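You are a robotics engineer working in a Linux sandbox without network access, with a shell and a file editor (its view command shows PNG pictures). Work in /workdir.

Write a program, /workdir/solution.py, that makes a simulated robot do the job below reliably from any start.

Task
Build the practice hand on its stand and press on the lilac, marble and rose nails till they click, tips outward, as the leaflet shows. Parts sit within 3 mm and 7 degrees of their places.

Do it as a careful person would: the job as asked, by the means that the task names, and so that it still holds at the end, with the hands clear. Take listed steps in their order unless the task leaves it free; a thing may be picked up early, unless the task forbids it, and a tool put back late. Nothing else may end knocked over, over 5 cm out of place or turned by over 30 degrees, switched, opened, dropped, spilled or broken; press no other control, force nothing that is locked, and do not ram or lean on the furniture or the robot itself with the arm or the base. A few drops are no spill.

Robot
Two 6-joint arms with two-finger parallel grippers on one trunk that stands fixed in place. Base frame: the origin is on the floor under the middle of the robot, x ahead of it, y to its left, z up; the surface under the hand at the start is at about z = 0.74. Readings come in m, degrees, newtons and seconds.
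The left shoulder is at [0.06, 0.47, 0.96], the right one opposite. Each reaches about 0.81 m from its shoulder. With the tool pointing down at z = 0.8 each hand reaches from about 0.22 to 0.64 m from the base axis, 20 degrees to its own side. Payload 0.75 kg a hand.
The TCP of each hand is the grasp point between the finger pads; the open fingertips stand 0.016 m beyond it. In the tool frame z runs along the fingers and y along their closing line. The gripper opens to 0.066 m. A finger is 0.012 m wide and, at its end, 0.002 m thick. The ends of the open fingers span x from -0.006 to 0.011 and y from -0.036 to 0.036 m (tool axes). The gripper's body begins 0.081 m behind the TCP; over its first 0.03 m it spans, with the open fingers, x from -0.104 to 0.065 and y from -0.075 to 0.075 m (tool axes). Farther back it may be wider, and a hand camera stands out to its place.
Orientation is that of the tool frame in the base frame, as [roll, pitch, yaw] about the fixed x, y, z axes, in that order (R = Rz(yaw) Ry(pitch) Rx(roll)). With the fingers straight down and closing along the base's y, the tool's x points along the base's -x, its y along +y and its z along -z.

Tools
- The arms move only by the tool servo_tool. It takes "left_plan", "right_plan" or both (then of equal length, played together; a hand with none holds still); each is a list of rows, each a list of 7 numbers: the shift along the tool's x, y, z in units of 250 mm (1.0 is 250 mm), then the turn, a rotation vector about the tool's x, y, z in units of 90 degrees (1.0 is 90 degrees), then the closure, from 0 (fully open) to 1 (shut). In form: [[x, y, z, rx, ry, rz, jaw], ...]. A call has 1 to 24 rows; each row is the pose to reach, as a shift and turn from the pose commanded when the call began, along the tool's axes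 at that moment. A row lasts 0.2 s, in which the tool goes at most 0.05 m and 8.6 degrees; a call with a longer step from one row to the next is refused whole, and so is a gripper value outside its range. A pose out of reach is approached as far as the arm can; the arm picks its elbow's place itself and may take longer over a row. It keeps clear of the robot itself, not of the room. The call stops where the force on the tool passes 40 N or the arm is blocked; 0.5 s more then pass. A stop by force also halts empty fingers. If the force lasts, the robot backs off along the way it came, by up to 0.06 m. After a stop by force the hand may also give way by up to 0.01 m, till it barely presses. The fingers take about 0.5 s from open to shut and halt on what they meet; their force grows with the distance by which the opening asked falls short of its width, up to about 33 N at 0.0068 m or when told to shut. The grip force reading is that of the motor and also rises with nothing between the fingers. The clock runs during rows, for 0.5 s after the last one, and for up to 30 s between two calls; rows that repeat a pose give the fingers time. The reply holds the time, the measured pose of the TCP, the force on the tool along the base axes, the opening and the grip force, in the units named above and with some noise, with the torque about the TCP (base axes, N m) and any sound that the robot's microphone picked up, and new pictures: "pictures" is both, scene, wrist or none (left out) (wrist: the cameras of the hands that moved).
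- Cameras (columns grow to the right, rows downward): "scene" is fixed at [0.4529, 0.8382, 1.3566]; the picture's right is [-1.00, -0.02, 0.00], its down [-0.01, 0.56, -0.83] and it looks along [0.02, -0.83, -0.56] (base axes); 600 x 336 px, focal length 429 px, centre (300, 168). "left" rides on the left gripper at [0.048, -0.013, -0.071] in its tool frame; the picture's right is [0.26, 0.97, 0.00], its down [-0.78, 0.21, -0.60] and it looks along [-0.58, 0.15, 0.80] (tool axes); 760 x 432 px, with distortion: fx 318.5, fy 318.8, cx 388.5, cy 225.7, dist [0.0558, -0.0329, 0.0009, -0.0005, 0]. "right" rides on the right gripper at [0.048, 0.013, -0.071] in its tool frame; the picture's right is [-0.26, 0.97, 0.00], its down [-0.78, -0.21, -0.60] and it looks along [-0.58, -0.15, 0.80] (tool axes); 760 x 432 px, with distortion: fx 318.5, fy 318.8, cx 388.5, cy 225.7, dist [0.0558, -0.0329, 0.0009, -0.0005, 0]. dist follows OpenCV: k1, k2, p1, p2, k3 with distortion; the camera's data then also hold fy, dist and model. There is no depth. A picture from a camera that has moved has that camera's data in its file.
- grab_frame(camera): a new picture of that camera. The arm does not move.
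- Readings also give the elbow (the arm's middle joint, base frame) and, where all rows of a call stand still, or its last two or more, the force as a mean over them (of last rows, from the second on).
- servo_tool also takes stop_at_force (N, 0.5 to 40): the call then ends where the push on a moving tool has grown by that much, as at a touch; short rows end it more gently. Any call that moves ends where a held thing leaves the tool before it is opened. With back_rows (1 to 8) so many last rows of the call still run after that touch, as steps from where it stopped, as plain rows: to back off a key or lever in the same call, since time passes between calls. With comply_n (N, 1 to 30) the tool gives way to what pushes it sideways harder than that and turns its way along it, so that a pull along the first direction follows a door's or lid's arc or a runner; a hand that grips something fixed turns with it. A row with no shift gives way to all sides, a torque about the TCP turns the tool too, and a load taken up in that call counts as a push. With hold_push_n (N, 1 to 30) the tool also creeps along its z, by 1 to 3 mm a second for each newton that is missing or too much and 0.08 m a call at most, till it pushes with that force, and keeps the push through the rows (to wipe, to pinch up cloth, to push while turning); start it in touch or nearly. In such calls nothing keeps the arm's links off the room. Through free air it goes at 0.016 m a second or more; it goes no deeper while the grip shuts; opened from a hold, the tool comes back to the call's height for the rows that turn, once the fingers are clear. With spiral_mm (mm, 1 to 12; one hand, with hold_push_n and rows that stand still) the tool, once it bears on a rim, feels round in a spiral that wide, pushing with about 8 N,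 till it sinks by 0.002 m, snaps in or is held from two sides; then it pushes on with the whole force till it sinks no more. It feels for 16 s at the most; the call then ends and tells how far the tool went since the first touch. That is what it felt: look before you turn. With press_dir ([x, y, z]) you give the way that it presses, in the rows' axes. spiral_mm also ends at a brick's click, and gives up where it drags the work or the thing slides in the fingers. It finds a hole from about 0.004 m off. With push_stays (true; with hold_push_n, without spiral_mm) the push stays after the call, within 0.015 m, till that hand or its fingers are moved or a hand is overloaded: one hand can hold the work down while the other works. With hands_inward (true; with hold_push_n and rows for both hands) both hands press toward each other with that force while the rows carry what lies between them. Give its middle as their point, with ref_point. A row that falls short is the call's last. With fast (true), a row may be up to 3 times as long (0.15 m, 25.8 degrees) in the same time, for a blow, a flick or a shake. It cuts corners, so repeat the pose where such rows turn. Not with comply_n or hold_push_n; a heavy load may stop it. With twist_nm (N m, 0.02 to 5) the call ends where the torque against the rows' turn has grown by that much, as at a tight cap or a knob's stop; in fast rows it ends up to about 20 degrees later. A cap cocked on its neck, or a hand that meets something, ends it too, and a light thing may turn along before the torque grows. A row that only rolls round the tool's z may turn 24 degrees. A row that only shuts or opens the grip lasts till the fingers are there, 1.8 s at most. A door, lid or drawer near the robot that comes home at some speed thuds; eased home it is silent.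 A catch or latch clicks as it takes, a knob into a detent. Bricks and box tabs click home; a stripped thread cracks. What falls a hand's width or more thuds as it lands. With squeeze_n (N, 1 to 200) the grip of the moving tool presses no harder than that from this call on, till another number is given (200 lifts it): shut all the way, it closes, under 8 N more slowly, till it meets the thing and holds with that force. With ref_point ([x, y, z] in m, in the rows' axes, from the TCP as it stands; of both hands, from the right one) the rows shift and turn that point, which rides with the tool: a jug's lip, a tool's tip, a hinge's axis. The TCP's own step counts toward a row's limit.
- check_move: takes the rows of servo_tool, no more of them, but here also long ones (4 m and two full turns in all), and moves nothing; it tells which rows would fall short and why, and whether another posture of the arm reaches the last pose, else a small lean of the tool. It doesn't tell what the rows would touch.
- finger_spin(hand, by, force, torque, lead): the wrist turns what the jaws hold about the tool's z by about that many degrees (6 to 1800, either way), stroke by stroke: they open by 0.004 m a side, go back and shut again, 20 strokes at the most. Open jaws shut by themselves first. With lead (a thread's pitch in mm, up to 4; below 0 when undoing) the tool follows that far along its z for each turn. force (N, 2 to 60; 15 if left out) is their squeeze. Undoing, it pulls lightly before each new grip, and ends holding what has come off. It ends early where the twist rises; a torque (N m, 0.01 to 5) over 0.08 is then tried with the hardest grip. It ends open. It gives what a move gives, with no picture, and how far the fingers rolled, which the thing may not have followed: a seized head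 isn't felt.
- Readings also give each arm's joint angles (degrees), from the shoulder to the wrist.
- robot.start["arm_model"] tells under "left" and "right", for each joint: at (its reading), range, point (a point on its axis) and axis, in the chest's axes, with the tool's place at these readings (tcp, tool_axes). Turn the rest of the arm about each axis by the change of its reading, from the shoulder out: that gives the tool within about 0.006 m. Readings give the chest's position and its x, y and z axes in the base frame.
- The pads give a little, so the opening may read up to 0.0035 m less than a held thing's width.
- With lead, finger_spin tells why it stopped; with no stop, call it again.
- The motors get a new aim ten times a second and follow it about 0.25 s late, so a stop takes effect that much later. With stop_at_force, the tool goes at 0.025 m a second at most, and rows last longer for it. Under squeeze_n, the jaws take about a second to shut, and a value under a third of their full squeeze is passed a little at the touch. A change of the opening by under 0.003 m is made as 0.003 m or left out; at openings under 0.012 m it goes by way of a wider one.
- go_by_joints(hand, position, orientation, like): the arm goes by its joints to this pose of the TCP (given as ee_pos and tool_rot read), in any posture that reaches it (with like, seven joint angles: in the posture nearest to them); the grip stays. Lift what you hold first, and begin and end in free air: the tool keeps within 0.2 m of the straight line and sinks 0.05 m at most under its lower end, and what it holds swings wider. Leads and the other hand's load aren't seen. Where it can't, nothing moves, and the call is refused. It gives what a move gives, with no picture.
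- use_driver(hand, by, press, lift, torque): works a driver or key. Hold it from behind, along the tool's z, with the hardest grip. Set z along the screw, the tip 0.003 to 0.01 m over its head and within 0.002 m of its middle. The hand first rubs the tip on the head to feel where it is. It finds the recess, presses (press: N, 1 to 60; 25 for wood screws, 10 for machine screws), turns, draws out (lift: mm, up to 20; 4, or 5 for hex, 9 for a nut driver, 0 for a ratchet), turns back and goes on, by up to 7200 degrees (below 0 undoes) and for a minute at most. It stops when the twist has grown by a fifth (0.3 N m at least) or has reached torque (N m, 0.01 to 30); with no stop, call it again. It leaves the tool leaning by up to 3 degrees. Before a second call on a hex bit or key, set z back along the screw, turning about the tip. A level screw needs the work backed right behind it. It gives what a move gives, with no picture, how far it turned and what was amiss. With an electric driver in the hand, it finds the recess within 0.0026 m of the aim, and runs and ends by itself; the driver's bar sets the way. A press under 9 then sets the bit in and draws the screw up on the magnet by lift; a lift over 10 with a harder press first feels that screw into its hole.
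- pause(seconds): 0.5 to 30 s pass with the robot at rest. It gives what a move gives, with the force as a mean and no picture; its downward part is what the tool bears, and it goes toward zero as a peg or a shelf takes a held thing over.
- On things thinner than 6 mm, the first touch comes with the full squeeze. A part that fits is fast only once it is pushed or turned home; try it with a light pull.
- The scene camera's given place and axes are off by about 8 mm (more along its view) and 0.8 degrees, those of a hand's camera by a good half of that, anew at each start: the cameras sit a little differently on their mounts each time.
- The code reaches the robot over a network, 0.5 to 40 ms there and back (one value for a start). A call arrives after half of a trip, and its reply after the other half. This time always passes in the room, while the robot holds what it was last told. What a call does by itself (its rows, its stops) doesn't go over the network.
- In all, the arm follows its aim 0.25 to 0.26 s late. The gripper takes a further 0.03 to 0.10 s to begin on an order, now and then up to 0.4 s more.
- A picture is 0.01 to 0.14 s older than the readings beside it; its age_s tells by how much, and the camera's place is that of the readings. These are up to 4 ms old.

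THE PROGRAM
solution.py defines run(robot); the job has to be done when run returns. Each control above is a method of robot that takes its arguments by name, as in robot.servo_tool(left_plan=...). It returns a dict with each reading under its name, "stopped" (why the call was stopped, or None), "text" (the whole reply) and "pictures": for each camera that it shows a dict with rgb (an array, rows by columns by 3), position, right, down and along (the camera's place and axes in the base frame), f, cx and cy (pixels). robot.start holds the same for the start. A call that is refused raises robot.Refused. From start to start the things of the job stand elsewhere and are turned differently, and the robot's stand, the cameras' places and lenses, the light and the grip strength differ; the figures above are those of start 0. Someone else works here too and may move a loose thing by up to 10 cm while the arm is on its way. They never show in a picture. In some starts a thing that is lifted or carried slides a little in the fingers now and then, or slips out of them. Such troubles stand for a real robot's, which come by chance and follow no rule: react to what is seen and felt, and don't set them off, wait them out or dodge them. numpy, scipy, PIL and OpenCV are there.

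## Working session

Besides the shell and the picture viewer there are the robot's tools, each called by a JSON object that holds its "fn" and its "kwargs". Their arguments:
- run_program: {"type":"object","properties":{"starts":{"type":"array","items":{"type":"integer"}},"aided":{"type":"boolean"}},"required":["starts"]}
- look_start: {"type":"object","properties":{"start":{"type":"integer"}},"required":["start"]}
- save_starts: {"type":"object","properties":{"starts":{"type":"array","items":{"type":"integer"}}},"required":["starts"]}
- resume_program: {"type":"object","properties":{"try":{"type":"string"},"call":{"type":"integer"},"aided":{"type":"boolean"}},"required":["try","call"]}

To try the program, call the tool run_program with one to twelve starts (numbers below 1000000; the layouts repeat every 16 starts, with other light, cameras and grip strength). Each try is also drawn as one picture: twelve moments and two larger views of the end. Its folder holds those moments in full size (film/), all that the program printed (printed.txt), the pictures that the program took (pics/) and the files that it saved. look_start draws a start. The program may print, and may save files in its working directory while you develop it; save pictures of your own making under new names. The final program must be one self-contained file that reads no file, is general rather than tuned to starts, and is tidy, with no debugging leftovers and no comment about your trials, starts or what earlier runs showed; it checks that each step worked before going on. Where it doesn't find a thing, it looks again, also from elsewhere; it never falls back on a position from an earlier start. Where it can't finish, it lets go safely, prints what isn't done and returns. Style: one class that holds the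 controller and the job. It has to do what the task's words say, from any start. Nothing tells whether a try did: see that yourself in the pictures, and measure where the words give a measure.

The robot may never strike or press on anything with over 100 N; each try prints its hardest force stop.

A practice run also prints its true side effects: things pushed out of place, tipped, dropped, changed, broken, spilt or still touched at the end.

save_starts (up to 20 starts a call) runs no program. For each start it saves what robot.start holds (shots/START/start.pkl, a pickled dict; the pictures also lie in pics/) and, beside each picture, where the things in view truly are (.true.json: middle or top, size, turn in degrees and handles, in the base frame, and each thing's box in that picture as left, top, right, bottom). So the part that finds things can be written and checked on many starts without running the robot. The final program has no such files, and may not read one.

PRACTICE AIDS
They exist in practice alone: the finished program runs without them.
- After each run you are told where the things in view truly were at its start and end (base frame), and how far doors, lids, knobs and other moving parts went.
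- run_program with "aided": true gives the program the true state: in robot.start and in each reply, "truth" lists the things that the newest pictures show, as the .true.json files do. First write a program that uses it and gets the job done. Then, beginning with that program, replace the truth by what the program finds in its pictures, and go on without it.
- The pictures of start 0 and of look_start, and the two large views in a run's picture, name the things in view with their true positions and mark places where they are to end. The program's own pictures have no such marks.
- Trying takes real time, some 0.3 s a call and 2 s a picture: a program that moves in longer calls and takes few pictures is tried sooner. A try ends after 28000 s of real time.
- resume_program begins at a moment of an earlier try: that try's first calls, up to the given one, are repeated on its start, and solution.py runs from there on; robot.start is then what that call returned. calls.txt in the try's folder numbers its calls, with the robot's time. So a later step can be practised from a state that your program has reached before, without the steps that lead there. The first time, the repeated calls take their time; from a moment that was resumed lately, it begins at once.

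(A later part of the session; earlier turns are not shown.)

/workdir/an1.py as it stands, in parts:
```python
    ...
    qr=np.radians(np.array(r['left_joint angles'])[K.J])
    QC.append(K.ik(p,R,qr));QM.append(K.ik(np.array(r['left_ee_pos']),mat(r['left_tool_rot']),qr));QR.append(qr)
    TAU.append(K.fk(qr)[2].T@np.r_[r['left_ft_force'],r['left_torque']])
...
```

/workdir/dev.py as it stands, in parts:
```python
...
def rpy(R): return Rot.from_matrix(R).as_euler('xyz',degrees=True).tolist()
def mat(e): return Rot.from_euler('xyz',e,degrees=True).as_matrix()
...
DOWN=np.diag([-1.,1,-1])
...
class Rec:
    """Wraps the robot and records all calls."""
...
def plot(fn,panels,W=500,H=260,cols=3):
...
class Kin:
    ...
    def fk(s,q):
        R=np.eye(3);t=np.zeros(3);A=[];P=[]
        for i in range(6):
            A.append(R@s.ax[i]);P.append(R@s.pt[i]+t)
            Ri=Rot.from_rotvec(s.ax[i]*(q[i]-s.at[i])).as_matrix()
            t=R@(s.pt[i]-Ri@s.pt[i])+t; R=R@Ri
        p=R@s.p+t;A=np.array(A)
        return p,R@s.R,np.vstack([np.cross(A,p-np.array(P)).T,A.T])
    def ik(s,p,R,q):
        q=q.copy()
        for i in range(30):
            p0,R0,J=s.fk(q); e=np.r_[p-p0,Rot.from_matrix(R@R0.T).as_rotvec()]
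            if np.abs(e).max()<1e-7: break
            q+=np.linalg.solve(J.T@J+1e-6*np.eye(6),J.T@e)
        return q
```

View /workdir/v/a.png

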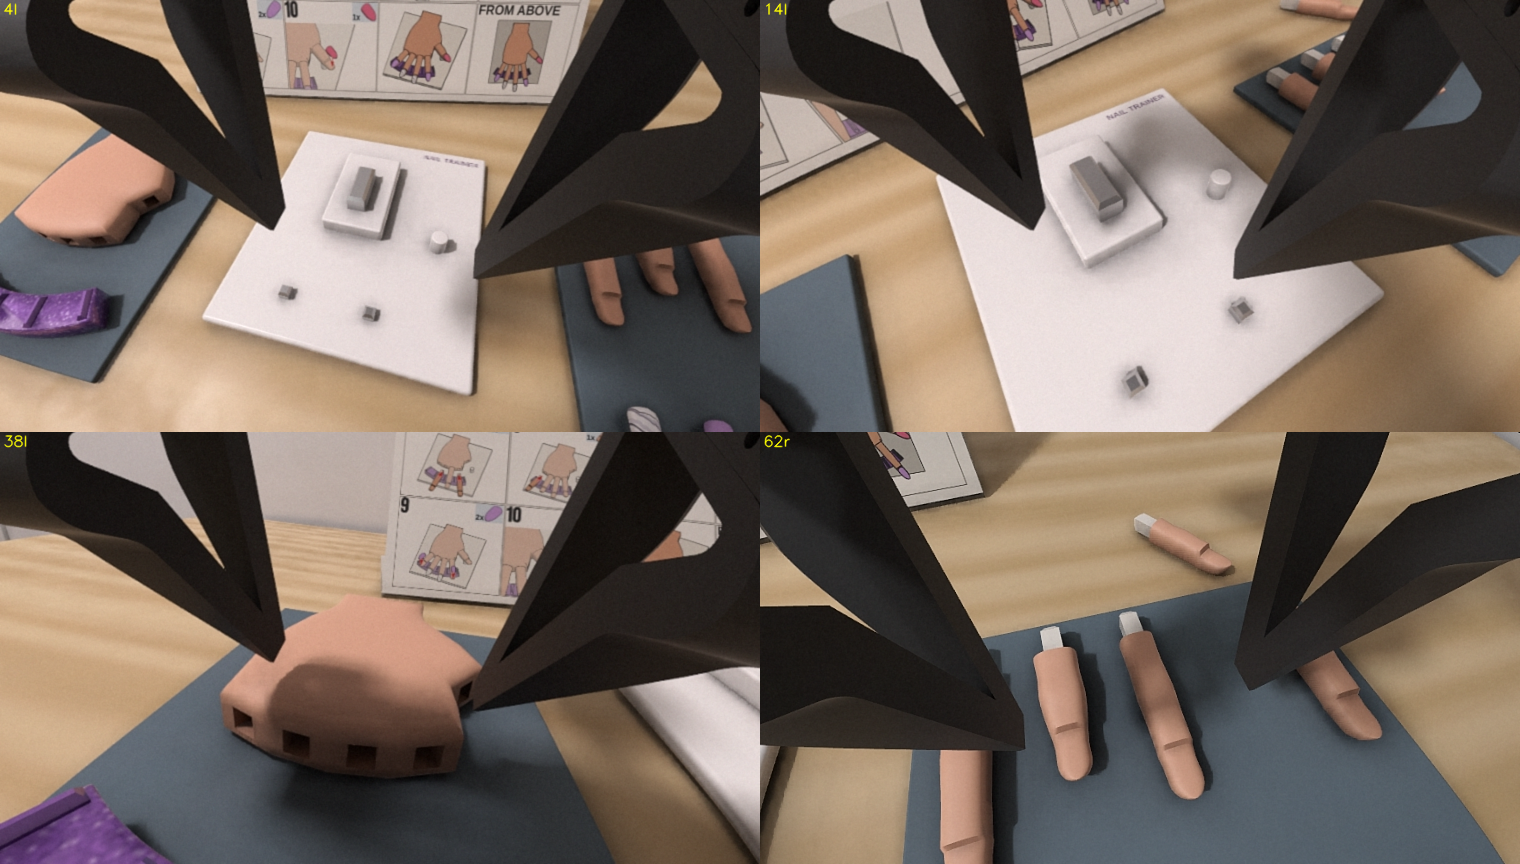

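```bash
cd /workdir; cat > an13.py <<'E'
from cal import *
for f in ('runs/005_start15/log.pkl',):
  L=pickle.load(open(f,'rb'))
  for h in ('left','right'):
    K=Kin(L[0][2],h);q0=None;rows=[]
    for i,(n,k,r) in enumerate(L):
        if n=='go_by_joints' and k['hand']==h:
            r2=L[i+1][2]
            q=np.radians(np.array(r[h+'_joint angles'])[K.J]);qm=K.ik(np.array(r[h+'_ee_pos']),mat(r[h+'_tool_rot']),q)
            qm2=K.ik(np.array(r2[h+'_ee_pos']),mat(r2[h+'_tool_rot']),q)
            qc=K.ik(np.array(k['position']),mat(k['orientation']),q)
            p,R,J=K.fk(qm);m=(J[:3]+np.cross(J[3:].T,-0.12*R[:,2]).T)[2]
            if q0 is not None: print(h[0],np.degrees(qc-qm).round(2),np.sign(qm-q0).astype(int),'creep',np.degrees(qm2-qm).round(2)[1:3],'m',m[1:3].round(2), 'q',np.degrees(qm[1:3]).round(0))
            q0=qm2
E
python3 an13.py | head -50
```

```text
l [-0.13 -0.2  -0.92 -0.04 -0.43 -0.31] [-1  1 -1  1 -1 -1] creep [ 0.08 -0.06] m [-0.55 -0.29] q [47. 57.]
l [-0.11 -3.1   0.38 -0.02 -0.48 -0.11] [-1 -1  1 -1 -1 -1] creep [-0.13  0.19] m [-0.54 -0.28] q [46. 63.]
l [-0.12 -1.32 -0.99 -0.07  0.38 -0.22] [-1 -1 -1  1  1 -1] creep [-0.01 -0.07] m [-0.54 -0.28] q [46. 61.]
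l [ 0.16 -0.51 -0.56 -0.18  0.04 -0.31] [ 1  1 -1 -1  1 -1] creep [ 0.24 -0.48] m [-0.56 -0.3 ] q [49. 48.]
l [-0.1  -0.51 -0.6   0.18  0.01  0.18] [-1  1 -1  1  1  1] creep [ 0.06 -0.13] m [-0.58 -0.3 ] q [56. 39.]
l [-0.02 -2.57  0.28 -0.14 -0.47  0.06] [-1 -1  1 -1 -1 -1] creep [-0.17  0.25] m [-0.44 -0.25] q [ 27. 105.]
l [ 0.2  -0.13 -0.98 -0.56  0.4   0.54] [ 1  1 -1 -1  1  1] creep [ 0.05 -0.11] m [-0.49 -0.27] q [34. 89.]
l [-0.19 -0.27 -0.76  0.37 -0.05 -0.32] [-1  1 -1  1  1 -1] creep [ 0.05 -0.1 ] m [-0.49 -0.26] q [37. 87.]
l [ 0.13 -2.55 -1.15 -0.19  0.62  0.18] [ 1 -1 -1 -1  1  1] creep [ 0.02 -0.17] m [-0.5  -0.29] q [33. 68.]
l [-0.29 -0.25 -0.79  0.54  0.44  0.18] [-1  1 -1  1  1  1] creep [ 0.1 -0.2] m [-0.52 -0.26] q [45. 56.]
l [ 0.22 -2.45  0.27 -0.3  -0.43  0.2 ] [ 1 -1  1 -1 -1  1] creep [-0.09  0.21] m [-0.43 -0.24] q [28. 97.]
l [-0.13 -2.28 -0.1   0.06 -0.04 -0.3 ] [-1 -1  1 -1 -1 -1] creep [-0.02  0.01] m [-0.43 -0.24] q [28. 98.]
l [ 0.14 -0.3  -0.64 -0.   -0.06  0.24] [ 1  1 -1  1  1  1] creep [ 0.01 -0.01] m [-0.45 -0.25] q [29. 92.]
l [ 0.16 -2.19  0.41 -0.47 -0.57  0.23] [ 1 -1  1 -1 -1  1] creep [-0.03  0.16] m [-0.36 -0.2 ] q [ 21. 126.]
l [-0.31  0.02 -0.94 -0.15 -0.82 -0.17] [-1  1 -1 -1 -1 -1] creep [ 0.14 -0.22] m [-0.38 -0.21] q [ 24. 116.]
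l [ 0.22 -0.12 -1.06  0.14  0.69  0.21] [ 1  1 -1  1  1  1] creep [ 0.04 -0.07] m [-0.46 -0.23] q [37. 88.]
l [-0.15 -2.38 -0.68 -0.    0.33 -0.2 ] [-1 -1 -1  1  1 -1] creep [-0.02 -0.05] m [-0.46 -0.25] q [31. 88.]
l [-0.05 -2.33  0.16  0.14  0.38  0.47] [-1 -1  1  1  1  1] creep [-0.03  0.04] m [-0.41 -0.21] q [30. 95.]
l [-0.   -2.09  0.4   0.12 -0.56 -0.27] [ 1 -1  1 -1 -1  1] creep [-0.07  0.13] m [-0.34 -0.2 ] q [ 16. 121.]
l [-0.13 -2.06  0.26  0.11 -0.17 -0.12] [-1 -1  1  1 -1 -1] creep [-0.11  0.2 ] m [-0.34 -0.2 ] q [ 16. 122.]
l [ 0.22 -0.1  -0.78 -0.01  0.28  0.32] [ 1  1 -1  1  1  1] creep [ 0.02 -0.07] m [-0.35 -0.21] q [ 16. 119.]
l [-0.1  -1.85  0.31  0.19 -0.5  -0.7 ] [ 1 -1  1 -1 -1  1] creep [-0.05  0.1 ] m [-0.28 -0.15] q [ 14. 143.]
l [-0.34  0.07 -0.81  0.19 -0.69 -0.73] [-1  1 -1 -1 -1 -1] creep [-0.02 -0.12] m [-0.31 -0.17] q [ 15. 133.]
l [ 0.14 -1.23 -0.85  0.27  0.48 -0.22] [ 1 -1 -1  1  1 -1] creep [ 0.01 -0.08] m [-0.34 -0.21] q [ 15. 120.]
l [-0.21 -1.9  -0.91  0.3   0.33  0.25] [-1 -1 -1  1  1  1] creep [-0.03 -0.09] m [-0.34 -0.29] q [ -1. 106.]
r [ 0.21 -0.34 -0.54 -0.05 -0.48  0.24] [ 1  1 -1  1 -1  1] creep [ 0.01 -0.03] m [-0.52 -0.27] q [43. 71.]
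r [-0.28 -1.18  0.    0.16 -0.17 -0.35] [-1  1  1 -1 -1 -1] creep [-0.03  0.1 ] m [-0.52 -0.27] q [43. 72.]
r [-0.15 -2.86  0.22  0.34 -0.43 -0.28] [-1 -1  1  1 -1 -1] creep [-0.22  0.23] m [-0.49 -0.25] q [40. 83.]
r [ 0.17 -0.31 -0.85 -0.41  0.29 -0.48] [ 1  1 -1 -1  1 -1] creep [ 0.21 -0.48] m [-0.53 -0.28] q [43. 68.]
r [-0.16 -0.4  -0.46  0.26  0.2   0.04] [-1  1 -1  1 -1  1] creep [-0.    0.03] m [-0.53 -0.28] q [45. 67.]
r [ 0.07  0.81 -3.02 -0.22  1.52 -0.38] [ 1  1 -1 -1  1 -1] creep [-0.01  0.05] m [-0.57 -0.27] q [69. 14.]
r [-0.16 -2.84  0.34  0.51 -0.17  0.07] [-1 -1  1  1 -1  1] creep [-0.08  0.11] m [-0.48 -0.22] q [46. 77.]
r [ 0.15 -2.57  0.2  -0.31 -0.18  0.18] [ 1 -1  1 -1 -1  1] creep [-0.05  0.1 ] m [-0.43 -0.22] q [ 32. 100.]
r [-0.18 -2.34 -0.22  0.07  0.18 -0.53] [ 1 -1  1 -1 -1 -1] creep [-0.03 -0.  ] m [-0.43 -0.22] q [ 32. 100.]
r [-0.14 -2.33  0.03  0.25 -0.09 -0.39] [-1 -1  1  1 -1 -1] creep [-0.04  0.08] m [-0.4 -0.2] q [ 29. 112.]
r [ 0.04 -0.14 -0.74  0.07  0.18  0.2 ] [ 1  1 -1 -1  1  1] creep [-0.02  0.02] m [-0.43 -0.23] q [ 30. 101.]
r [ 0.07 -2.39  0.23 -0.42 -0.43  0.16] [ 1 -1  1 -1 -1  1] creep [-0.05  0.08] m [-0.38 -0.18] q [ 28. 118.]
r [-0.1  -0.25 -0.52 -0.   -0.03 -0.1 ] [-1  1 -1  1  1 -1] creep [ 0.03 -0.06] m [-0.43 -0.23] q [ 30. 100.]
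r [ 0.09 -2.39 -0.59  0.27  0.08  0.32] [ 1 -1 -1  1  1  1] creep [-0.04 -0.04] m [-0.44 -0.26] q [23. 89.]
```

```bash
cd /workdir; cat > solution.py <<'E'
import sys; sys.path.insert(0,'/workdir')
from cal import *
def run(robot):
    rb=Rec(robot);h='left';K=Kin(robot.start,h)
    def meas(r): return K.ik(np.array(r[h+'_ee_pos']),mat(r[h+'_tool_rot']),np.radians(np.array(r[h+'_joint angles'])[K.J]))
    S={}
    def sync(p,R):
        r=rb.go_by_joints(hand=h,position=p,orientation=rpy(R));S['c']=K.ik(np.array(p),R,meas(r));S['m']=meas(r)
    def send(qs,jaw=0,tag='',**k):
        p,R,_=K.fk(S['c']);rows=[]
        for q in qs:
            p2,R2,_=K.fk(q);rows.append([*(R.T@(p2-p)/.25),*(Rot.from_matrix(R.T@R2).as_rotvec()/(np.pi/2)),jaw])
        r=rb.servo_tool(left_plan=[[float(v) for v in x] for x in rows],**k);S['c']=qs[-1];show(r,tag);return r
    def show(r,tag):
        m=meas(r);print(tag,r['t'],'e',np.degrees(S['c']-m).round(2),'d',np.degrees(m-S['m']).round(2),r['stopped'] or '');S['m']=m
    sync([0.42,0.15,0.90],DOWN)
    d=np.radians([2,3,-3,2,2,2])
    for sg in (1,-1):
        send([S['c']+sg*d*k/3 for k in range(1,7)],tag='move')
        for s in (.5,1,2,4,8): show(rb.pause(seconds=s),'pause')
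        for k in range(3): send([S['c']+sg*np.sign(d)*np.radians(.1)],tag='step.1')
        for k in range(3): send([S['c']+sg*np.sign(d)*np.radians(.3)],tag='step.3')
    send([S['c']+d*k/3 for k in range(1,7)],tag='move')
    send([S['c']-np.radians([.15,1.2,-.6,.25,.3,.25])],tag='centre')
    for s in (1,4,8): show(rb.pause(seconds=s),'pause')
    for k in range(8): send([S['c']+np.radians([.15,1.2,-.6,.25,.3,.25])/4],tag='quarter')
E
```

```text
(no output)
```

{"fn": "run_program", "kwargs": {"starts": [15]}}

```text
start 15: the program ran to its end; ended at 72 s after 38 calls; force stops 0; side effects: none; picture: runs/006_start15/film.png
truly, at the start (base frame, m): hand stand middle [0.479, 0.081, 0.759], turned -93.0 degrees; purple cradle bar middle [0.37, 0.303, 0.756], turned -90.0 degrees; practice palm middle [0.482, 0.302, 0.758], turned -90.0 degrees; long practice finger middle [0.482, -0.09, 0.754], turned -90.0 degrees; practice thumb middle [0.496, -0.13, 0.755], turned -90.0 degrees; medium practice finger middle [0.487, -0.17, 0.754], turned -90.0 degrees; short practice finger middle [0.588, -0.223, 0.748], turned -57.0 degrees; medium practice finger middle [0.487, -0.25, 0.754], turned -90.0 degrees; marble nail middle [0.372, -0.09, 0.76], turned -90.0 degrees; lilac nail middle [0.372, -0.13, 0.76], turned -90.0 degrees; rose nail middle [0.372, -0.17, 0.76], turned -90.0 degrees; marble nail middle [0.372, -0.21, 0.76], turned -90.0 degrees; lilac nail middle [0.372, -0.25, 0.76], turned -90.0 degrees; finger board middle [0.445, -0.17, 0.749], turned -90.0 degrees; palm board middle [0.448, 0.303, 0.743], turned -90.0 degrees; leaflet middle [0.752, 0.121, 0.873], turned -82.0 degrees
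truly, at the end (base frame, m): hand stand middle [0.479, 0.081, 0.759], turned -93.0 degrees; purple cradle bar middle [0.37, 0.303, 0.756], turned -90.0 degrees; practice palm middle [0.482, 0.302, 0.758], turned -90.0 degrees; long practice finger middle [0.482, -0.09, 0.754], turned -90.0 degrees; practice thumb middle [0.496, -0.13, 0.755], turned -90.0 degrees; medium practice finger middle [0.487, -0.17, 0.754], turned -90.0 degrees; short practice finger middle [0.588, -0.223, 0.748], turned -57.0 degrees; medium practice finger middle [0.487, -0.25, 0.754], turned -90.0 degrees; marble nail middle [0.372, -0.09, 0.76], turned -90.0 degrees; lilac nail middle [0.372, -0.13, 0.76], turned -90.0 degrees; rose nail middle [0.372, -0.17, 0.76], turned -90.0 degrees; marble nail middle [0.372, -0.21, 0.76], turned -90.0 degrees; lilac nail middle [0.372, -0.25, 0.76], turned -90.0 degrees; palm board middle [0.448, 0.303, 0.743], turned -90.0 degrees; finger board middle [0.445, -0.17, 0.749], turned -90.0 degrees; leaflet middle [0.752, 0.121, 0.873], turned -82.0 degrees
13  0.27] 
step.3 24.5 e [-0.   -0.17 -0.82  0.23  0.26 -0.11] d [ 0.2   0.57 -0.76  0.51  0.56  0.57] 
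step.3 25.3 e [ 0.02 -0.35 -0.56  0.35  0.1  -0.04] d [ 0.28  0.49 -0.56  0.19  0.46  0.23] 
move 27.0 e [-0.14 -2.72  0.36 -0.1  -0.37 -0.27] d [-3.83 -3.64  5.07 -3.56 -3.53 -3.77] 
pause 28.0 e [-0.15 -2.59  0.17 -0.03 -0.23 -0.29] d [ 0.   -0.12  0.19 -0.07 -0.14  0.02] 
pause 29.5 e [-0.14 -2.53  0.09 -0.03 -0.2  -0.29] d [-0.   -0.06  0.09  0.   -0.03 -0.  ] 
pause 32.0 e [-0.13 -2.46  0.02 -0.03 -0.21 -0.27] d [-0.02 -0.07  0.07 -0.    0.01 -0.02] 
pause 36.6 e [-0.12 -2.37 -0.02  0.04 -0.2  -0.29] d [-0.01 -0.09  0.03 -0.07 -0.01  0.02] 
pause 45.1 e [-0.06 -2.01 -0.34  0.03  0.06 -0.33] d [-0.06 -0.36  0.33  0.01 -0.25  0.04] 
step.1 45.8 e [-0.16 -2.1  -0.23 -0.07 -0.06 -0.43] d [ 0.   -0.01 -0.01 -0.    0.02  0.  ] 
step.1 46.5 e [-0.09 -2.27 -0.02 -0.16 -0.21 -0.37] d [-0.16  0.06 -0.11 -0.01  0.05 -0.16] 
step.1 47.3 e [-0.09 -2.36  0.11 -0.25 -0.35 -0.38] d [-0.1  -0.01 -0.03 -0.01  0.04 -0.1 ] 
step.3 48.0 e [-0.01 -2.69  0.3  -0.28 -0.31  0.12] d [-0.38  0.03  0.1  -0.27 -0.34 -0.79] 
step.3 48.7 e [-0.05 -2.93  0.34 -0.21 -0.32 -0.14] d [-0.27 -0.06  0.27 -0.38 -0.29 -0.05] 
step.3 49.5 e [-0.18 -2.81  0.23  0.08 -0.18 -0.28] d [-0.16 -0.42  0.4  -0.59 -0.44 -0.16] 
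move 51.2 e [ 0.27 -0.03 -1.18  0.16  0.52  0.44] d [ 3.55  3.23 -4.59  3.92  3.3   3.28] 
centre 51.9 e [ 0.11 -1.24 -0.62  0.05  0.14  0.15] d [ 0.01  0.01  0.05 -0.14  0.09  0.04] 
pause 53.4 e [ 0.1  -1.24 -0.57  0.05  0.08  0.14] d [ 0.01 -0.01 -0.05 -0.    0.05  0.01] 
pause 57.9 e [ 0.06 -1.23 -0.44  0.06 -0.06  0.19] d [ 0.04 -0.   -0.14 -0.01  0.14 -0.05] 
pause 66.5 e [ 0.01 -1.2  -0.37  0.13 -0.09  0.12] d [ 0.04 -0.04 -0.07 -0.07  0.03  0.07] 
quarter 67.2 e [ 0.05 -0.9  -0.52  0.19 -0.02  0.18] d [0. 0. 0. 0. 0. 0.] 
quarter 67.9 e [ 0.11 -0.61 -0.64  0.11  0.04  0.29] d [-0.02  0.01 -0.03  0.14  0.02 -0.05] 
quarter 68.7 e [ 0.13 -0.32 -0.77  0.17  0.1   0.35] d [ 0.01  0.01 -0.03  0.    0.01  0.01] 
quarter 69.4 e [ 0.15 -0.31 -0.9   0.07  0.18  0.35] d [ 0.03  0.29 -0.01  0.16 -0.01  0.06] 
quarter 70.1 e [ 0.17 -0.25 -0.85  0.06  0.08  0.43] d [ 0.01  0.24 -0.2   0.08  0.18 -0.01] 
quarter 70.8 e [ 0.18 -0.1  -1.    0.13  0.16  0.57] d [ 0.03  0.16 -0.   -0.   -0.   -0.08] 
quarter 71.6 e [ 0.09 -0.16 -1.01  0.18  0.29 -0.07] d [ 0.13  0.35 -0.13  0.01 -0.05  0.71] 
quarter 72.3 e [ 0.09 -0.2  -1.04 -0.13  0.24  0.07] d [ 0.04  0.34 -0.12  0.38  0.13 -0.08]
```

```bash
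cd /workdir; head -14 runs/006_start15/printed.txt
```

```text
move 2.8 e [ 0.04 -0.01 -1.36 -0.02  0.56  0.17] d [ 3.79  5.98 -4.63  3.96  3.25  3.47] 
pause 3.8 e [-0.01 -0.08 -1.3  -0.1   0.5   0.14] d [ 0.05  0.07 -0.06  0.08  0.05  0.03] 
pause 5.3 e [-0.03 -0.11 -1.19 -0.03  0.5   0.1 ] d [ 0.02  0.03 -0.11 -0.07  0.    0.05] 
pause 7.9 e [-0.05 -0.19 -1.03 -0.03  0.42  0.08] d [ 0.02  0.08 -0.16 -0.    0.08  0.02] 
pause 12.4 e [-0.06 -0.21 -1.   -0.02  0.4   0.16] d [ 0.01  0.02 -0.03 -0.01  0.02 -0.09] 
pause 20.9 e [-0.09 -0.29 -0.96 -0.02  0.44  0.14] d [ 0.02  0.08 -0.04  0.   -0.04  0.02] 
step.1 21.6 e [-0.02 -0.25 -0.95  0.15  0.43  0.19] d [ 0.04  0.06 -0.11 -0.07  0.12  0.06] 
step.1 22.3 e [-0.09 -0.21 -0.99  0.23  0.54  0.03] d [ 0.16  0.06 -0.06  0.02 -0.01  0.26] 
step.1 23.1 e [-0.02 -0.1  -1.09  0.17  0.35  0.13] d [ 0.04 -0.01 -0.    0.15  0.29 -0.  ] 
step.3 23.8 e [-0.1   0.1  -1.28  0.44  0.52  0.16] d [ 0.38  0.1  -0.1   0.03  0.13  0.27] 
step.3 24.5 e [-0.   -0.17 -0.82  0.23  0.26 -0.11] d [ 0.2   0.57 -0.76  0.51  0.56  0.57] 
step.3 25.3 e [ 0.02 -0.35 -0.56  0.35  0.1  -0.04] d [ 0.28  0.49 -0.56  0.19  0.46  0.23] 
move 27.0 e [-0.14 -2.72  0.36 -0.1  -0.37 -0.27] d [-3.83 -3.64  5.07 -3.56 -3.53 -3.77] 
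pause 28.0 e [-0.15 -2.59  0.17 -0.03 -0.23 -0.29] d [ 0.   -0.12  0.19 -0.07 -0.14  0.02] 
```

```bash
cd /workdir; python3 - <<'E'
s=open('solution.py').read()
s=s[:s.index("    sync([0.42")]+'''    sync([0.42,0.15,0.90],DOWN)
    d=np.array([1,1,-1,1,1,1.]);c0=S['c'].copy();D=[]
    for rep in range(2):
        send([S['c']+(c0-np.radians(4)*d-S['c'])*k/4 for k in range(1,5)]);send([c0-np.radians(4)*d*(1-k/4) for k in range(1,5)])
        A=[]
        for k in range(70):
            r=send([S['c']+d*np.radians(.06)]);A.append((S['c'].copy(),r))
        D.append(A)
    pickle.dump((robot.start,D),open('d.pkl','wb'))
'''
s=s.replace("print(tag,r['t']","(tag,r['t']")
open('solution.py','w').write(s)
E
```

```text
(no output)
```

{"fn": "run_program", "kwargs": {"starts": [15]}}

```text
start 15: the program ran to its end; ended at 110 s after 145 calls; force stops 0; side effects: none; picture: runs/007_start15/film.png
truly, at the start (base frame, m): hand stand middle [0.479, 0.081, 0.759], turned -93.0 degrees; purple cradle bar middle [0.37, 0.303, 0.756], turned -90.0 degrees; practice palm middle [0.482, 0.302, 0.758], turned -90.0 degrees; long practice finger middle [0.482, -0.09, 0.754], turned -90.0 degrees; practice thumb middle [0.496, -0.13, 0.755], turned -90.0 degrees; medium practice finger middle [0.487, -0.17, 0.754], turned -90.0 degrees; short practice finger middle [0.588, -0.223, 0.748], turned -57.0 degrees; medium practice finger middle [0.487, -0.25, 0.754], turned -90.0 degrees; marble nail middle [0.372, -0.09, 0.76], turned -90.0 degrees; lilac nail middle [0.372, -0.13, 0.76], turned -90.0 degrees; rose nail middle [0.372, -0.17, 0.76], turned -90.0 degrees; marble nail middle [0.372, -0.21, 0.76], turned -90.0 degrees; lilac nail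 middle [0.372, -0.25, 0.76], turned -90.0 degrees; finger board middle [0.445, -0.17, 0.749], turned -90.0 degrees; palm board middle [0.448, 0.303, 0.743], turned -90.0 degrees; leaflet middle [0.752, 0.121, 0.873], turned -82.0 degrees
truly, at the end (base frame, m): hand stand middle [0.479, 0.081, 0.759], turned -93.0 degrees; purple cradle bar middle [0.37, 0.303, 0.756], turned -90.0 degrees; practice palm middle [0.482, 0.302, 0.758], turned -90.0 degrees; long practice finger middle [0.482, -0.09, 0.754], turned -90.0 degrees; practice thumb middle [0.496, -0.13, 0.755], turned -90.0 degrees; medium practice finger middle [0.487, -0.17, 0.754], turned -90.0 degrees; short practice finger middle [0.588, -0.223, 0.748], turned -57.0 degrees; medium practice finger middle [0.487, -0.25, 0.754], turned -90.0 degrees; marble nail middle [0.372, -0.09, 0.76], turned -90.0 degrees; lilac nail middle [0.372, -0.13, 0.76], turned -90.0 degrees; rose nail middle [0.372, -0.17, 0.76], turned -90.0 degrees; marble nail middle [0.372, -0.21, 0.76], turned -90.0 degrees; lilac nail middle [0.372, -0.25, 0.76], turned -90.0 degrees; palm board middle [0.448, 0.303, 0.743], turned -90.0 degrees; finger board middle [0.445, -0.17, 0.749], turned -90.0 degrees; leaflet middle [0.752, 0.121, 0.873], turned -82.0 degrees
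```

```bash
cd /workdir; cat > an14.py <<'E'
from cal import *
st,D=pickle.load(open('runs/007_start15/d.pkl','rb'));h='left';K=Kin(st,h)
def meas(r): return K.ik(np.array(r[h+'_ee_pos']),mat(r[h+'_tool_rot']),np.radians(np.array(r[h+'_joint angles'])[K.J]))
P=[]
for j in range(6):
    P.append((f'j{j+1} meas vs cmd',[(np.degrees([a[0][j] for a in A]),np.degrees([meas(a[1])[j] for a in A])) for A in D]))
plot('v/a.png',P,W=480,H=330)
E
python3 an14.py
```

```text
(no output)
```

View /workdir/v/a.png

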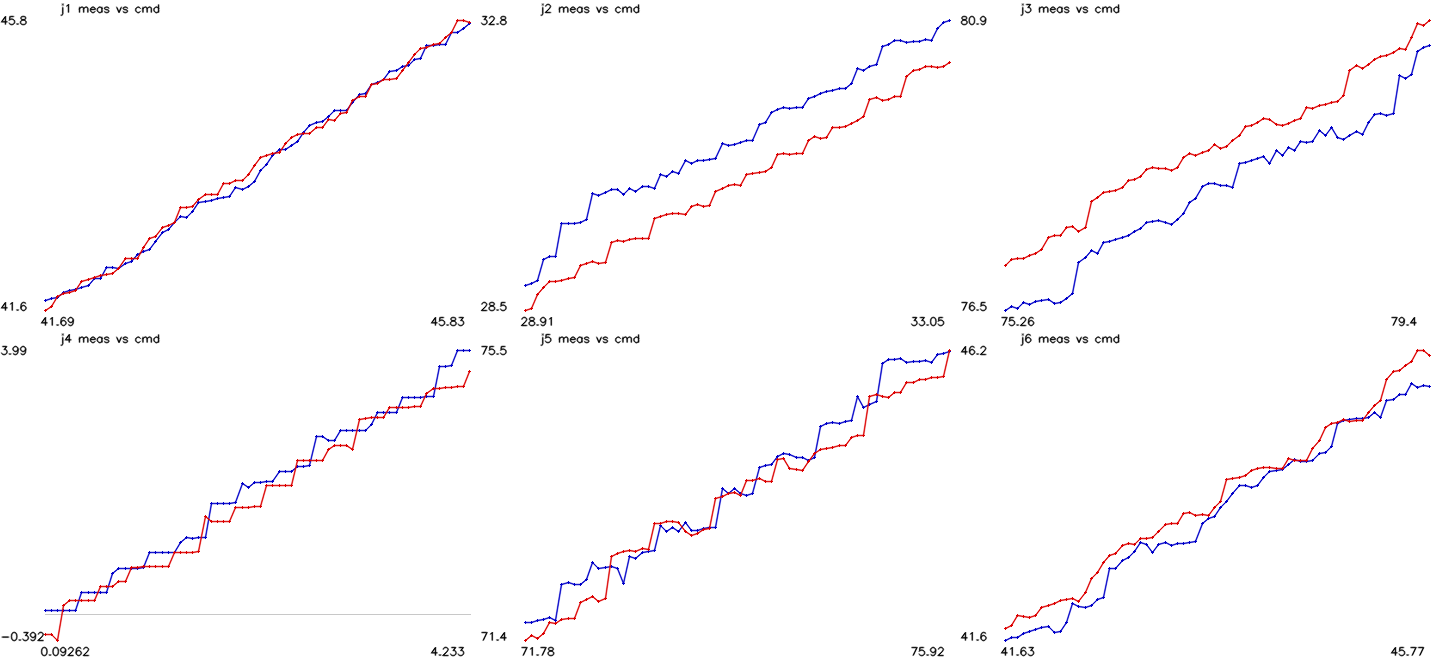

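```bash
cd /workdir; cat > solution.py <<'E'
import sys; sys.path.insert(0,'/workdir')
from cal import *
def run(robot):
    rb=Rec(robot);h='left';K=Kin(robot.start,h)
    def meas(r): return K.ik(np.array(r[h+'_ee_pos']),mat(r[h+'_tool_rot']),np.radians(np.array(r[h+'_joint angles'])[K.J]))
    S={}
    def sync(p,R):
        r=rb.go_by_joints(hand=h,position=p,orientation=rpy(R));S['c']=K.ik(np.array(p),R,meas(r));S['m']=meas(r)
    def send(qs,mode=0,**k):
        p,R,_=K.fk(S['c']);rows=[];A=K.fk(S['m'])[1] if mode else R
        for q in qs:
            p2,R2,_=K.fk(q);rows.append([*(A.T@(p2-p)/.25),*(A.T@Rot.from_matrix(R2@R.T).as_rotvec()/(np.pi/2)),0])
        r=rb.servo_tool(left_plan=[[float(v) for v in x] for x in rows],**k);S['c']=qs[-1];S['m']=meas(r);return r
    def line(a,b,n): return [a+(b-a)*k/n for k in range(1,n+1)]
    p0=np.array([0.42,0.15,0.86])
    for mode in (0,1):
        sync(list(p0),DOWN);c0=S['c'].copy();c1=K.ik(p0+[0,0,.12],DOWN,c0)
        for rep in range(5):
            send(line(c0,c1,5),mode);r=send(line(c1,c0,5),mode);print(mode,((r['left_ee_pos']-p0)*1e3).round(1),np.degrees(c0-S['m']).round(2))
    for name,d,n,hold in (('fast',[1,4,-2,1.5,1.5,1.5],1,0),('mid',[1,4,-2,1.5,1.5,1.5],3,0),('slow',[1,4,-2,1.5,1.5,1.5],8,0)):
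        c1=c0-np.radians(d);P=[]
        for rep in range(8):
            r=send(line(c0,c1,2)+[c1]*2+line(c1,c0,n)+[c0]*hold);P.append(np.r_[(r['left_ee_pos']-p0)*1e3,np.degrees(c0-S['m'])])
        print(name,np.mean(P,0).round(2),np.std(P,0).round(2))
    P=[];f=np.radians([.5,2,1.1,.7,.8,.7])
    for rep in range(8):
        r=send([c0+f*a for a in np.repeat([1.3,-1.1,.9,-.75,.6,-.5,.4,-.3,0],2)]);P.append(np.r_[(r['left_ee_pos']-p0)*1e3,np.degrees(c0-S['m'])])
    print('shake',np.mean(P,0).round(2),np.std(P,0).round(2))
E
```

```text
(no output)
```

{"fn": "run_program", "kwargs": {"starts": [15]}}

```text
start 15: the program crashed; ended at 84 s after 47 calls; force stops 0; side effects: none; picture: runs/008_start15/film.png
truly, at the start (base frame, m): hand stand middle [0.479, 0.081, 0.759], turned -93.0 degrees; purple cradle bar middle [0.37, 0.303, 0.756], turned -90.0 degrees; practice palm middle [0.482, 0.302, 0.758], turned -90.0 degrees; long practice finger middle [0.482, -0.09, 0.754], turned -90.0 degrees; practice thumb middle [0.496, -0.13, 0.755], turned -90.0 degrees; medium practice finger middle [0.487, -0.17, 0.754], turned -90.0 degrees; short practice finger middle [0.588, -0.223, 0.748], turned -57.0 degrees; medium practice finger middle [0.487, -0.25, 0.754], turned -90.0 degrees; marble nail middle [0.372, -0.09, 0.76], turned -90.0 degrees; lilac nail middle [0.372, -0.13, 0.76], turned -90.0 degrees; rose nail middle [0.372, -0.17, 0.76], turned -90.0 degrees; marble nail middle [0.372, -0.21, 0.76], turned -90.0 degrees; lilac nail middle [0.372, -0.25, 0.76], turned -90.0 degrees; finger board middle [0.445, -0.17, 0.749], turned -90.0 degrees; palm board middle [0.448, 0.303, 0.743], turned -90.0 degrees; leaflet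 middle [0.752, 0.121, 0.873], turned -82.0 degrees
truly, at the end (base frame, m): hand stand middle [0.479, 0.081, 0.759], turned -93.0 degrees; purple cradle bar middle [0.37, 0.303, 0.756], turned -90.0 degrees; practice palm middle [0.482, 0.302, 0.758], turned -90.0 degrees; long practice finger middle [0.482, -0.09, 0.754], turned -90.0 degrees; practice thumb middle [0.496, -0.13, 0.755], turned -90.0 degrees; medium practice finger middle [0.487, -0.17, 0.754], turned -90.0 degrees; short practice finger middle [0.588, -0.223, 0.748], turned -57.0 degrees; medium practice finger middle [0.487, -0.25, 0.754], turned -90.0 degrees; marble nail middle [0.372, -0.09, 0.76], turned -90.0 degrees; lilac nail middle [0.372, -0.13, 0.76], turned -90.0 degrees; rose nail middle [0.372, -0.17, 0.76], turned -90.0 degrees; marble nail middle [0.372, -0.21, 0.76], turned -90.0 degrees; lilac nail middle [0.372, -0.25, 0.76], turned -90.0 degrees; palm board middle [0.448, 0.303, 0.743], turned -90.0 degrees; finger board middle [0.445, -0.17, 0.749], turned -90.0 degrees; leaflet middle [0.752, 0.121, 0.873], turned -82.0 degrees
0 [-2.6 -1.2 -0.4] [-0.38 -0.09  0.07  0.18 -0.4  -0.45]
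0 [-2.  -0.6 -0.9] [-0.28 -0.14  0.05  0.18 -0.33 -0.35]
0 [ 0.  -0.5  0.5] [-0.11 -0.28  0.6   0.18 -0.73 -0.19]
0 [ 0.6 -1.4 -0.1] [-0.15 -0.52  0.9   0.18 -0.79 -0.22]
0 [-1.3  0.5  0.1] [-0.13 -0.02  0.05  0.18 -0.45 -0.2 ]
1 [ 3.3 -3.  -1.8] [-0.02 -1.22  1.79  0.03 -0.99 -0.03]
1 [ 9.7 -8.7 -0.3] [-0.02 -2.7   4.72  0.03 -2.45 -0.03]
1 [ 10.4 -11.2   1.5] [-0.18 -2.97  5.59  0.03 -3.04 -0.19]
1 [ 16.9 -15.6  -1.1] [-0.03 -4.72  8.2  -0.04 -3.98 -0.02]
1 [ 21.4 -20.7   2.1] [-0.12 -5.83 10.87 -0.04 -5.53 -0.11]
fast [ 19.25 -16.05  -4.69   0.07  -5.58   9.02   0.05  -4.2    0.19] [1.23 1.   1.23 0.13 0.23 0.44 0.17 0.32 0.15]
mid [ 19.98 -16.07  -5.34   0.12  -5.74   9.18   0.06  -4.21   0.27] [0.41 0.59 1.01 0.06 0.09 0.23 0.17 0.26 0.11]
slow [ 19.83 -15.87  -5.2    0.1   -5.68   9.1    0.12  -4.18   0.13] [0.67 0.53 0.58 0.04 0.16 0.3  0.09 0.18 0.15]
Traceback (most recent call last):
  File "solution.py", line 27, in run
    r=send([c0+f*a for a in np.repeat([1.3,-1.1,.9,-.75,.6,-.5,.4,-.3,0],2)]);P.append(np.r_[(r['left_ee_pos']-p0)*1e3,np.degrees(c0-S['m'])])
  File "solution.py", line 13, in send
    r=rb.servo_tool(left_plan=[[float(v) for v in x] for x in rows],**k);S['c']=qs[-1];S['m']=meas(r);return r
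  File "/workdir/dev.py", line 18, in g
    r=f(**k); s.log.append((n,k,r)); return r
Refused: row 3 steps farther than a row can; nothing moved
```

```bash
cd /workdir; mkdir -p src; python3 - <<'E'
import json,glob
for s in range(16):
    T={}
    for f in glob.glob(f'shots/{s}/pics/*.true.json'):
        for t in json.load(open(f))['things']: T[t['name']+str(t['centre'])]=t
    g=lambda n:[(t['centre'][0],t['centre'][1],t['yaw']) for t in T.values() if n in t['name']]
    print(s,'stand',g('stand'),'leaf',g('leaflet'),'palm',g('practice palm'),'crad',g('cradle'),'fb',g('finger board'))
E
cat > src/a_base.py <<'E'
"""Builds the practice hand on its stand and presses the five nails on."""
from itertools import combinations, product
from types import SimpleNamespace as Bag

import cv2
import numpy as np
from numpy.linalg import inv, norm, solve
from scipy.spatial import ConvexHull
from scipy.spatial.transform import Rotation
from scipy.special import expit

MM = 0.001
DEG = np.pi / 180
TABLE = 0.74


# ---------------------------------------------------------------- poses

def pose(place=(0, 0, 0), turn=None):
    T = np.eye(4)
    T[:3, 3] = place
    if turn is not None:
        T[:3, :3] = turn
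    return T


def shift(x=0.0, y=0.0, z=0.0):
    """A shift given in millimetres."""
    return pose(np.array([x, y, z]) * MM)


def rotation(vector):
    return cv2.Rodrigues(np.array(vector, float))[0]


def spin(axis, degrees):
    return pose(turn=rotation(np.eye(3)['xyz'.index(axis)] * degrees * DEG))


def from_twist(v):
    return pose(v[:3], rotation(v[3:]))


def to_twist(T):
    return np.r_[T[:3, 3], Rotation.from_matrix(T[:3, :3]).as_rotvec()]


def adjoint(T):
    """Carries a twist from the frame T into the frame that T is given in."""
    R = T[:3, :3]
    return np.block([[R, np.cross(T[:3, 3], R.T).T], [np.zeros((3, 3)), R]])


def apply(T, points):
    return np.asarray(points) @ T[:3, :3].T + T[:3, 3]


def heading(T):
    return np.degrees(np.arctan2(T[1, 0], T[0, 0]))


def spread(mm, degrees):
    """Standard deviations of a twist from millimetres and degrees."""
    return np.r_[np.broadcast_to(mm, 3) * MM, np.broadcast_to(degrees, 3) * DEG]


DOWN = spin('y', 180)
E
```

```text
0 stand [(0.452, 0.057, -85.0)] leaf [] palm [(0.491, 0.302, -57.0)] crad [(0.325, 0.247, 74.0)] fb [(0.395, -0.17, -90.0)]
1 stand [(0.483, 0.049, -92.0)] leaf [] palm [(0.515, 0.258, -154.0)] crad [(0.336, 0.3, -45.0)] fb [(0.445, -0.17, -90.0)]
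2 stand [(0.55, 0.071, -92.0)] leaf [] palm [(0.539, 0.275, 76.0)] crad [(0.384, 0.28, -105.0)] fb [(0.495, -0.17, -90.0)]
3 stand [(0.476, 0.068, -87.0)] leaf [(0.708, 0.04, -91.0)] palm [(0.493, 0.277, -16.0)] crad [(0.286, 0.204, 105.0)] fb [(0.395, -0.17, -90.0)]
4 stand [(0.533, 0.052, -87.0)] leaf [] palm [(0.591, 0.284, 144.0)] crad [(0.383, 0.266, 125.0)] fb [(0.495, -0.17, -90.0)]
5 stand [(0.472, 0.054, -84.0)] leaf [(0.748, 0.085, -105.0)] palm [(0.453, 0.288, 59.0)] crad [(0.317, 0.277, -96.0)] fb [(0.395, -0.17, -90.0)]
6 stand [(0.487, 0.004, -88.0)] leaf [] palm [(0.485, 0.228, 16.0)] crad [(0.325, 0.189, 63.0)] fb [(0.445, -0.22, -90.0)]
7 stand [(0.456, 0.076, -84.0)] leaf [(0.748, 0.166, -80.0)] palm [(0.491, 0.284, -37.0)] crad [(0.347, 0.28, -87.0)] fb [(0.395, -0.17, -90.0)]
8 stand [(0.479, 0.049, -87.0)] leaf [] palm [(0.465, 0.234, 90.0)] crad [(0.317, 0.262, 88.0)] fb [(0.395, -0.17, -90.0)]
9 stand [(0.499, 0.011, -82.0)] leaf [] palm [(0.502, 0.222, 3.0)] crad [(0.334, 0.222, -131.0)] fb [(0.445, -0.22, -90.0)]
10 stand [(0.443, 0.072, -90.0)] leaf [(0.741, 0.114, -98.0)] palm [(0.467, 0.246, 2.0)] crad [(0.283, 0.195, 81.0)] fb [(0.395, -0.17, -90.0)]
11 stand [(0.519, 0.012, -95.0)] leaf [] palm [(0.487, 0.257, 125.0)] crad [(0.327, 0.221, 72.0)] fb [(0.445, -0.22, -90.0)]
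12 stand [(0.522, 0.018, 86.0)] leaf [] palm [(0.508, 0.237, -86.0)] crad [(0.352, 0.161, 8.0)] fb [(0.445, -0.22, -90.0)]
13 stand [(0.488, 0.0, -94.0)] leaf [] palm [(0.516, 0.219, 4.0)] crad [(0.349, 0.245, -165.0)] fb [(0.445, -0.22, -90.0)]
14 stand [(0.509, 0.003, -85.0)] leaf [] palm [(0.484, 0.202, -149.0)] crad [(0.326, 0.15, 72.0)] fb [(0.445, -0.22, -90.0)]
15 stand [(0.479, 0.081, -93.0)] leaf [(0.752, 0.121, -82.0)] palm [(0.482, 0.302, -90.0)] crad [(0.37, 0.303, -90.0)] fb [(0.445, -0.17, -90.0)]
```

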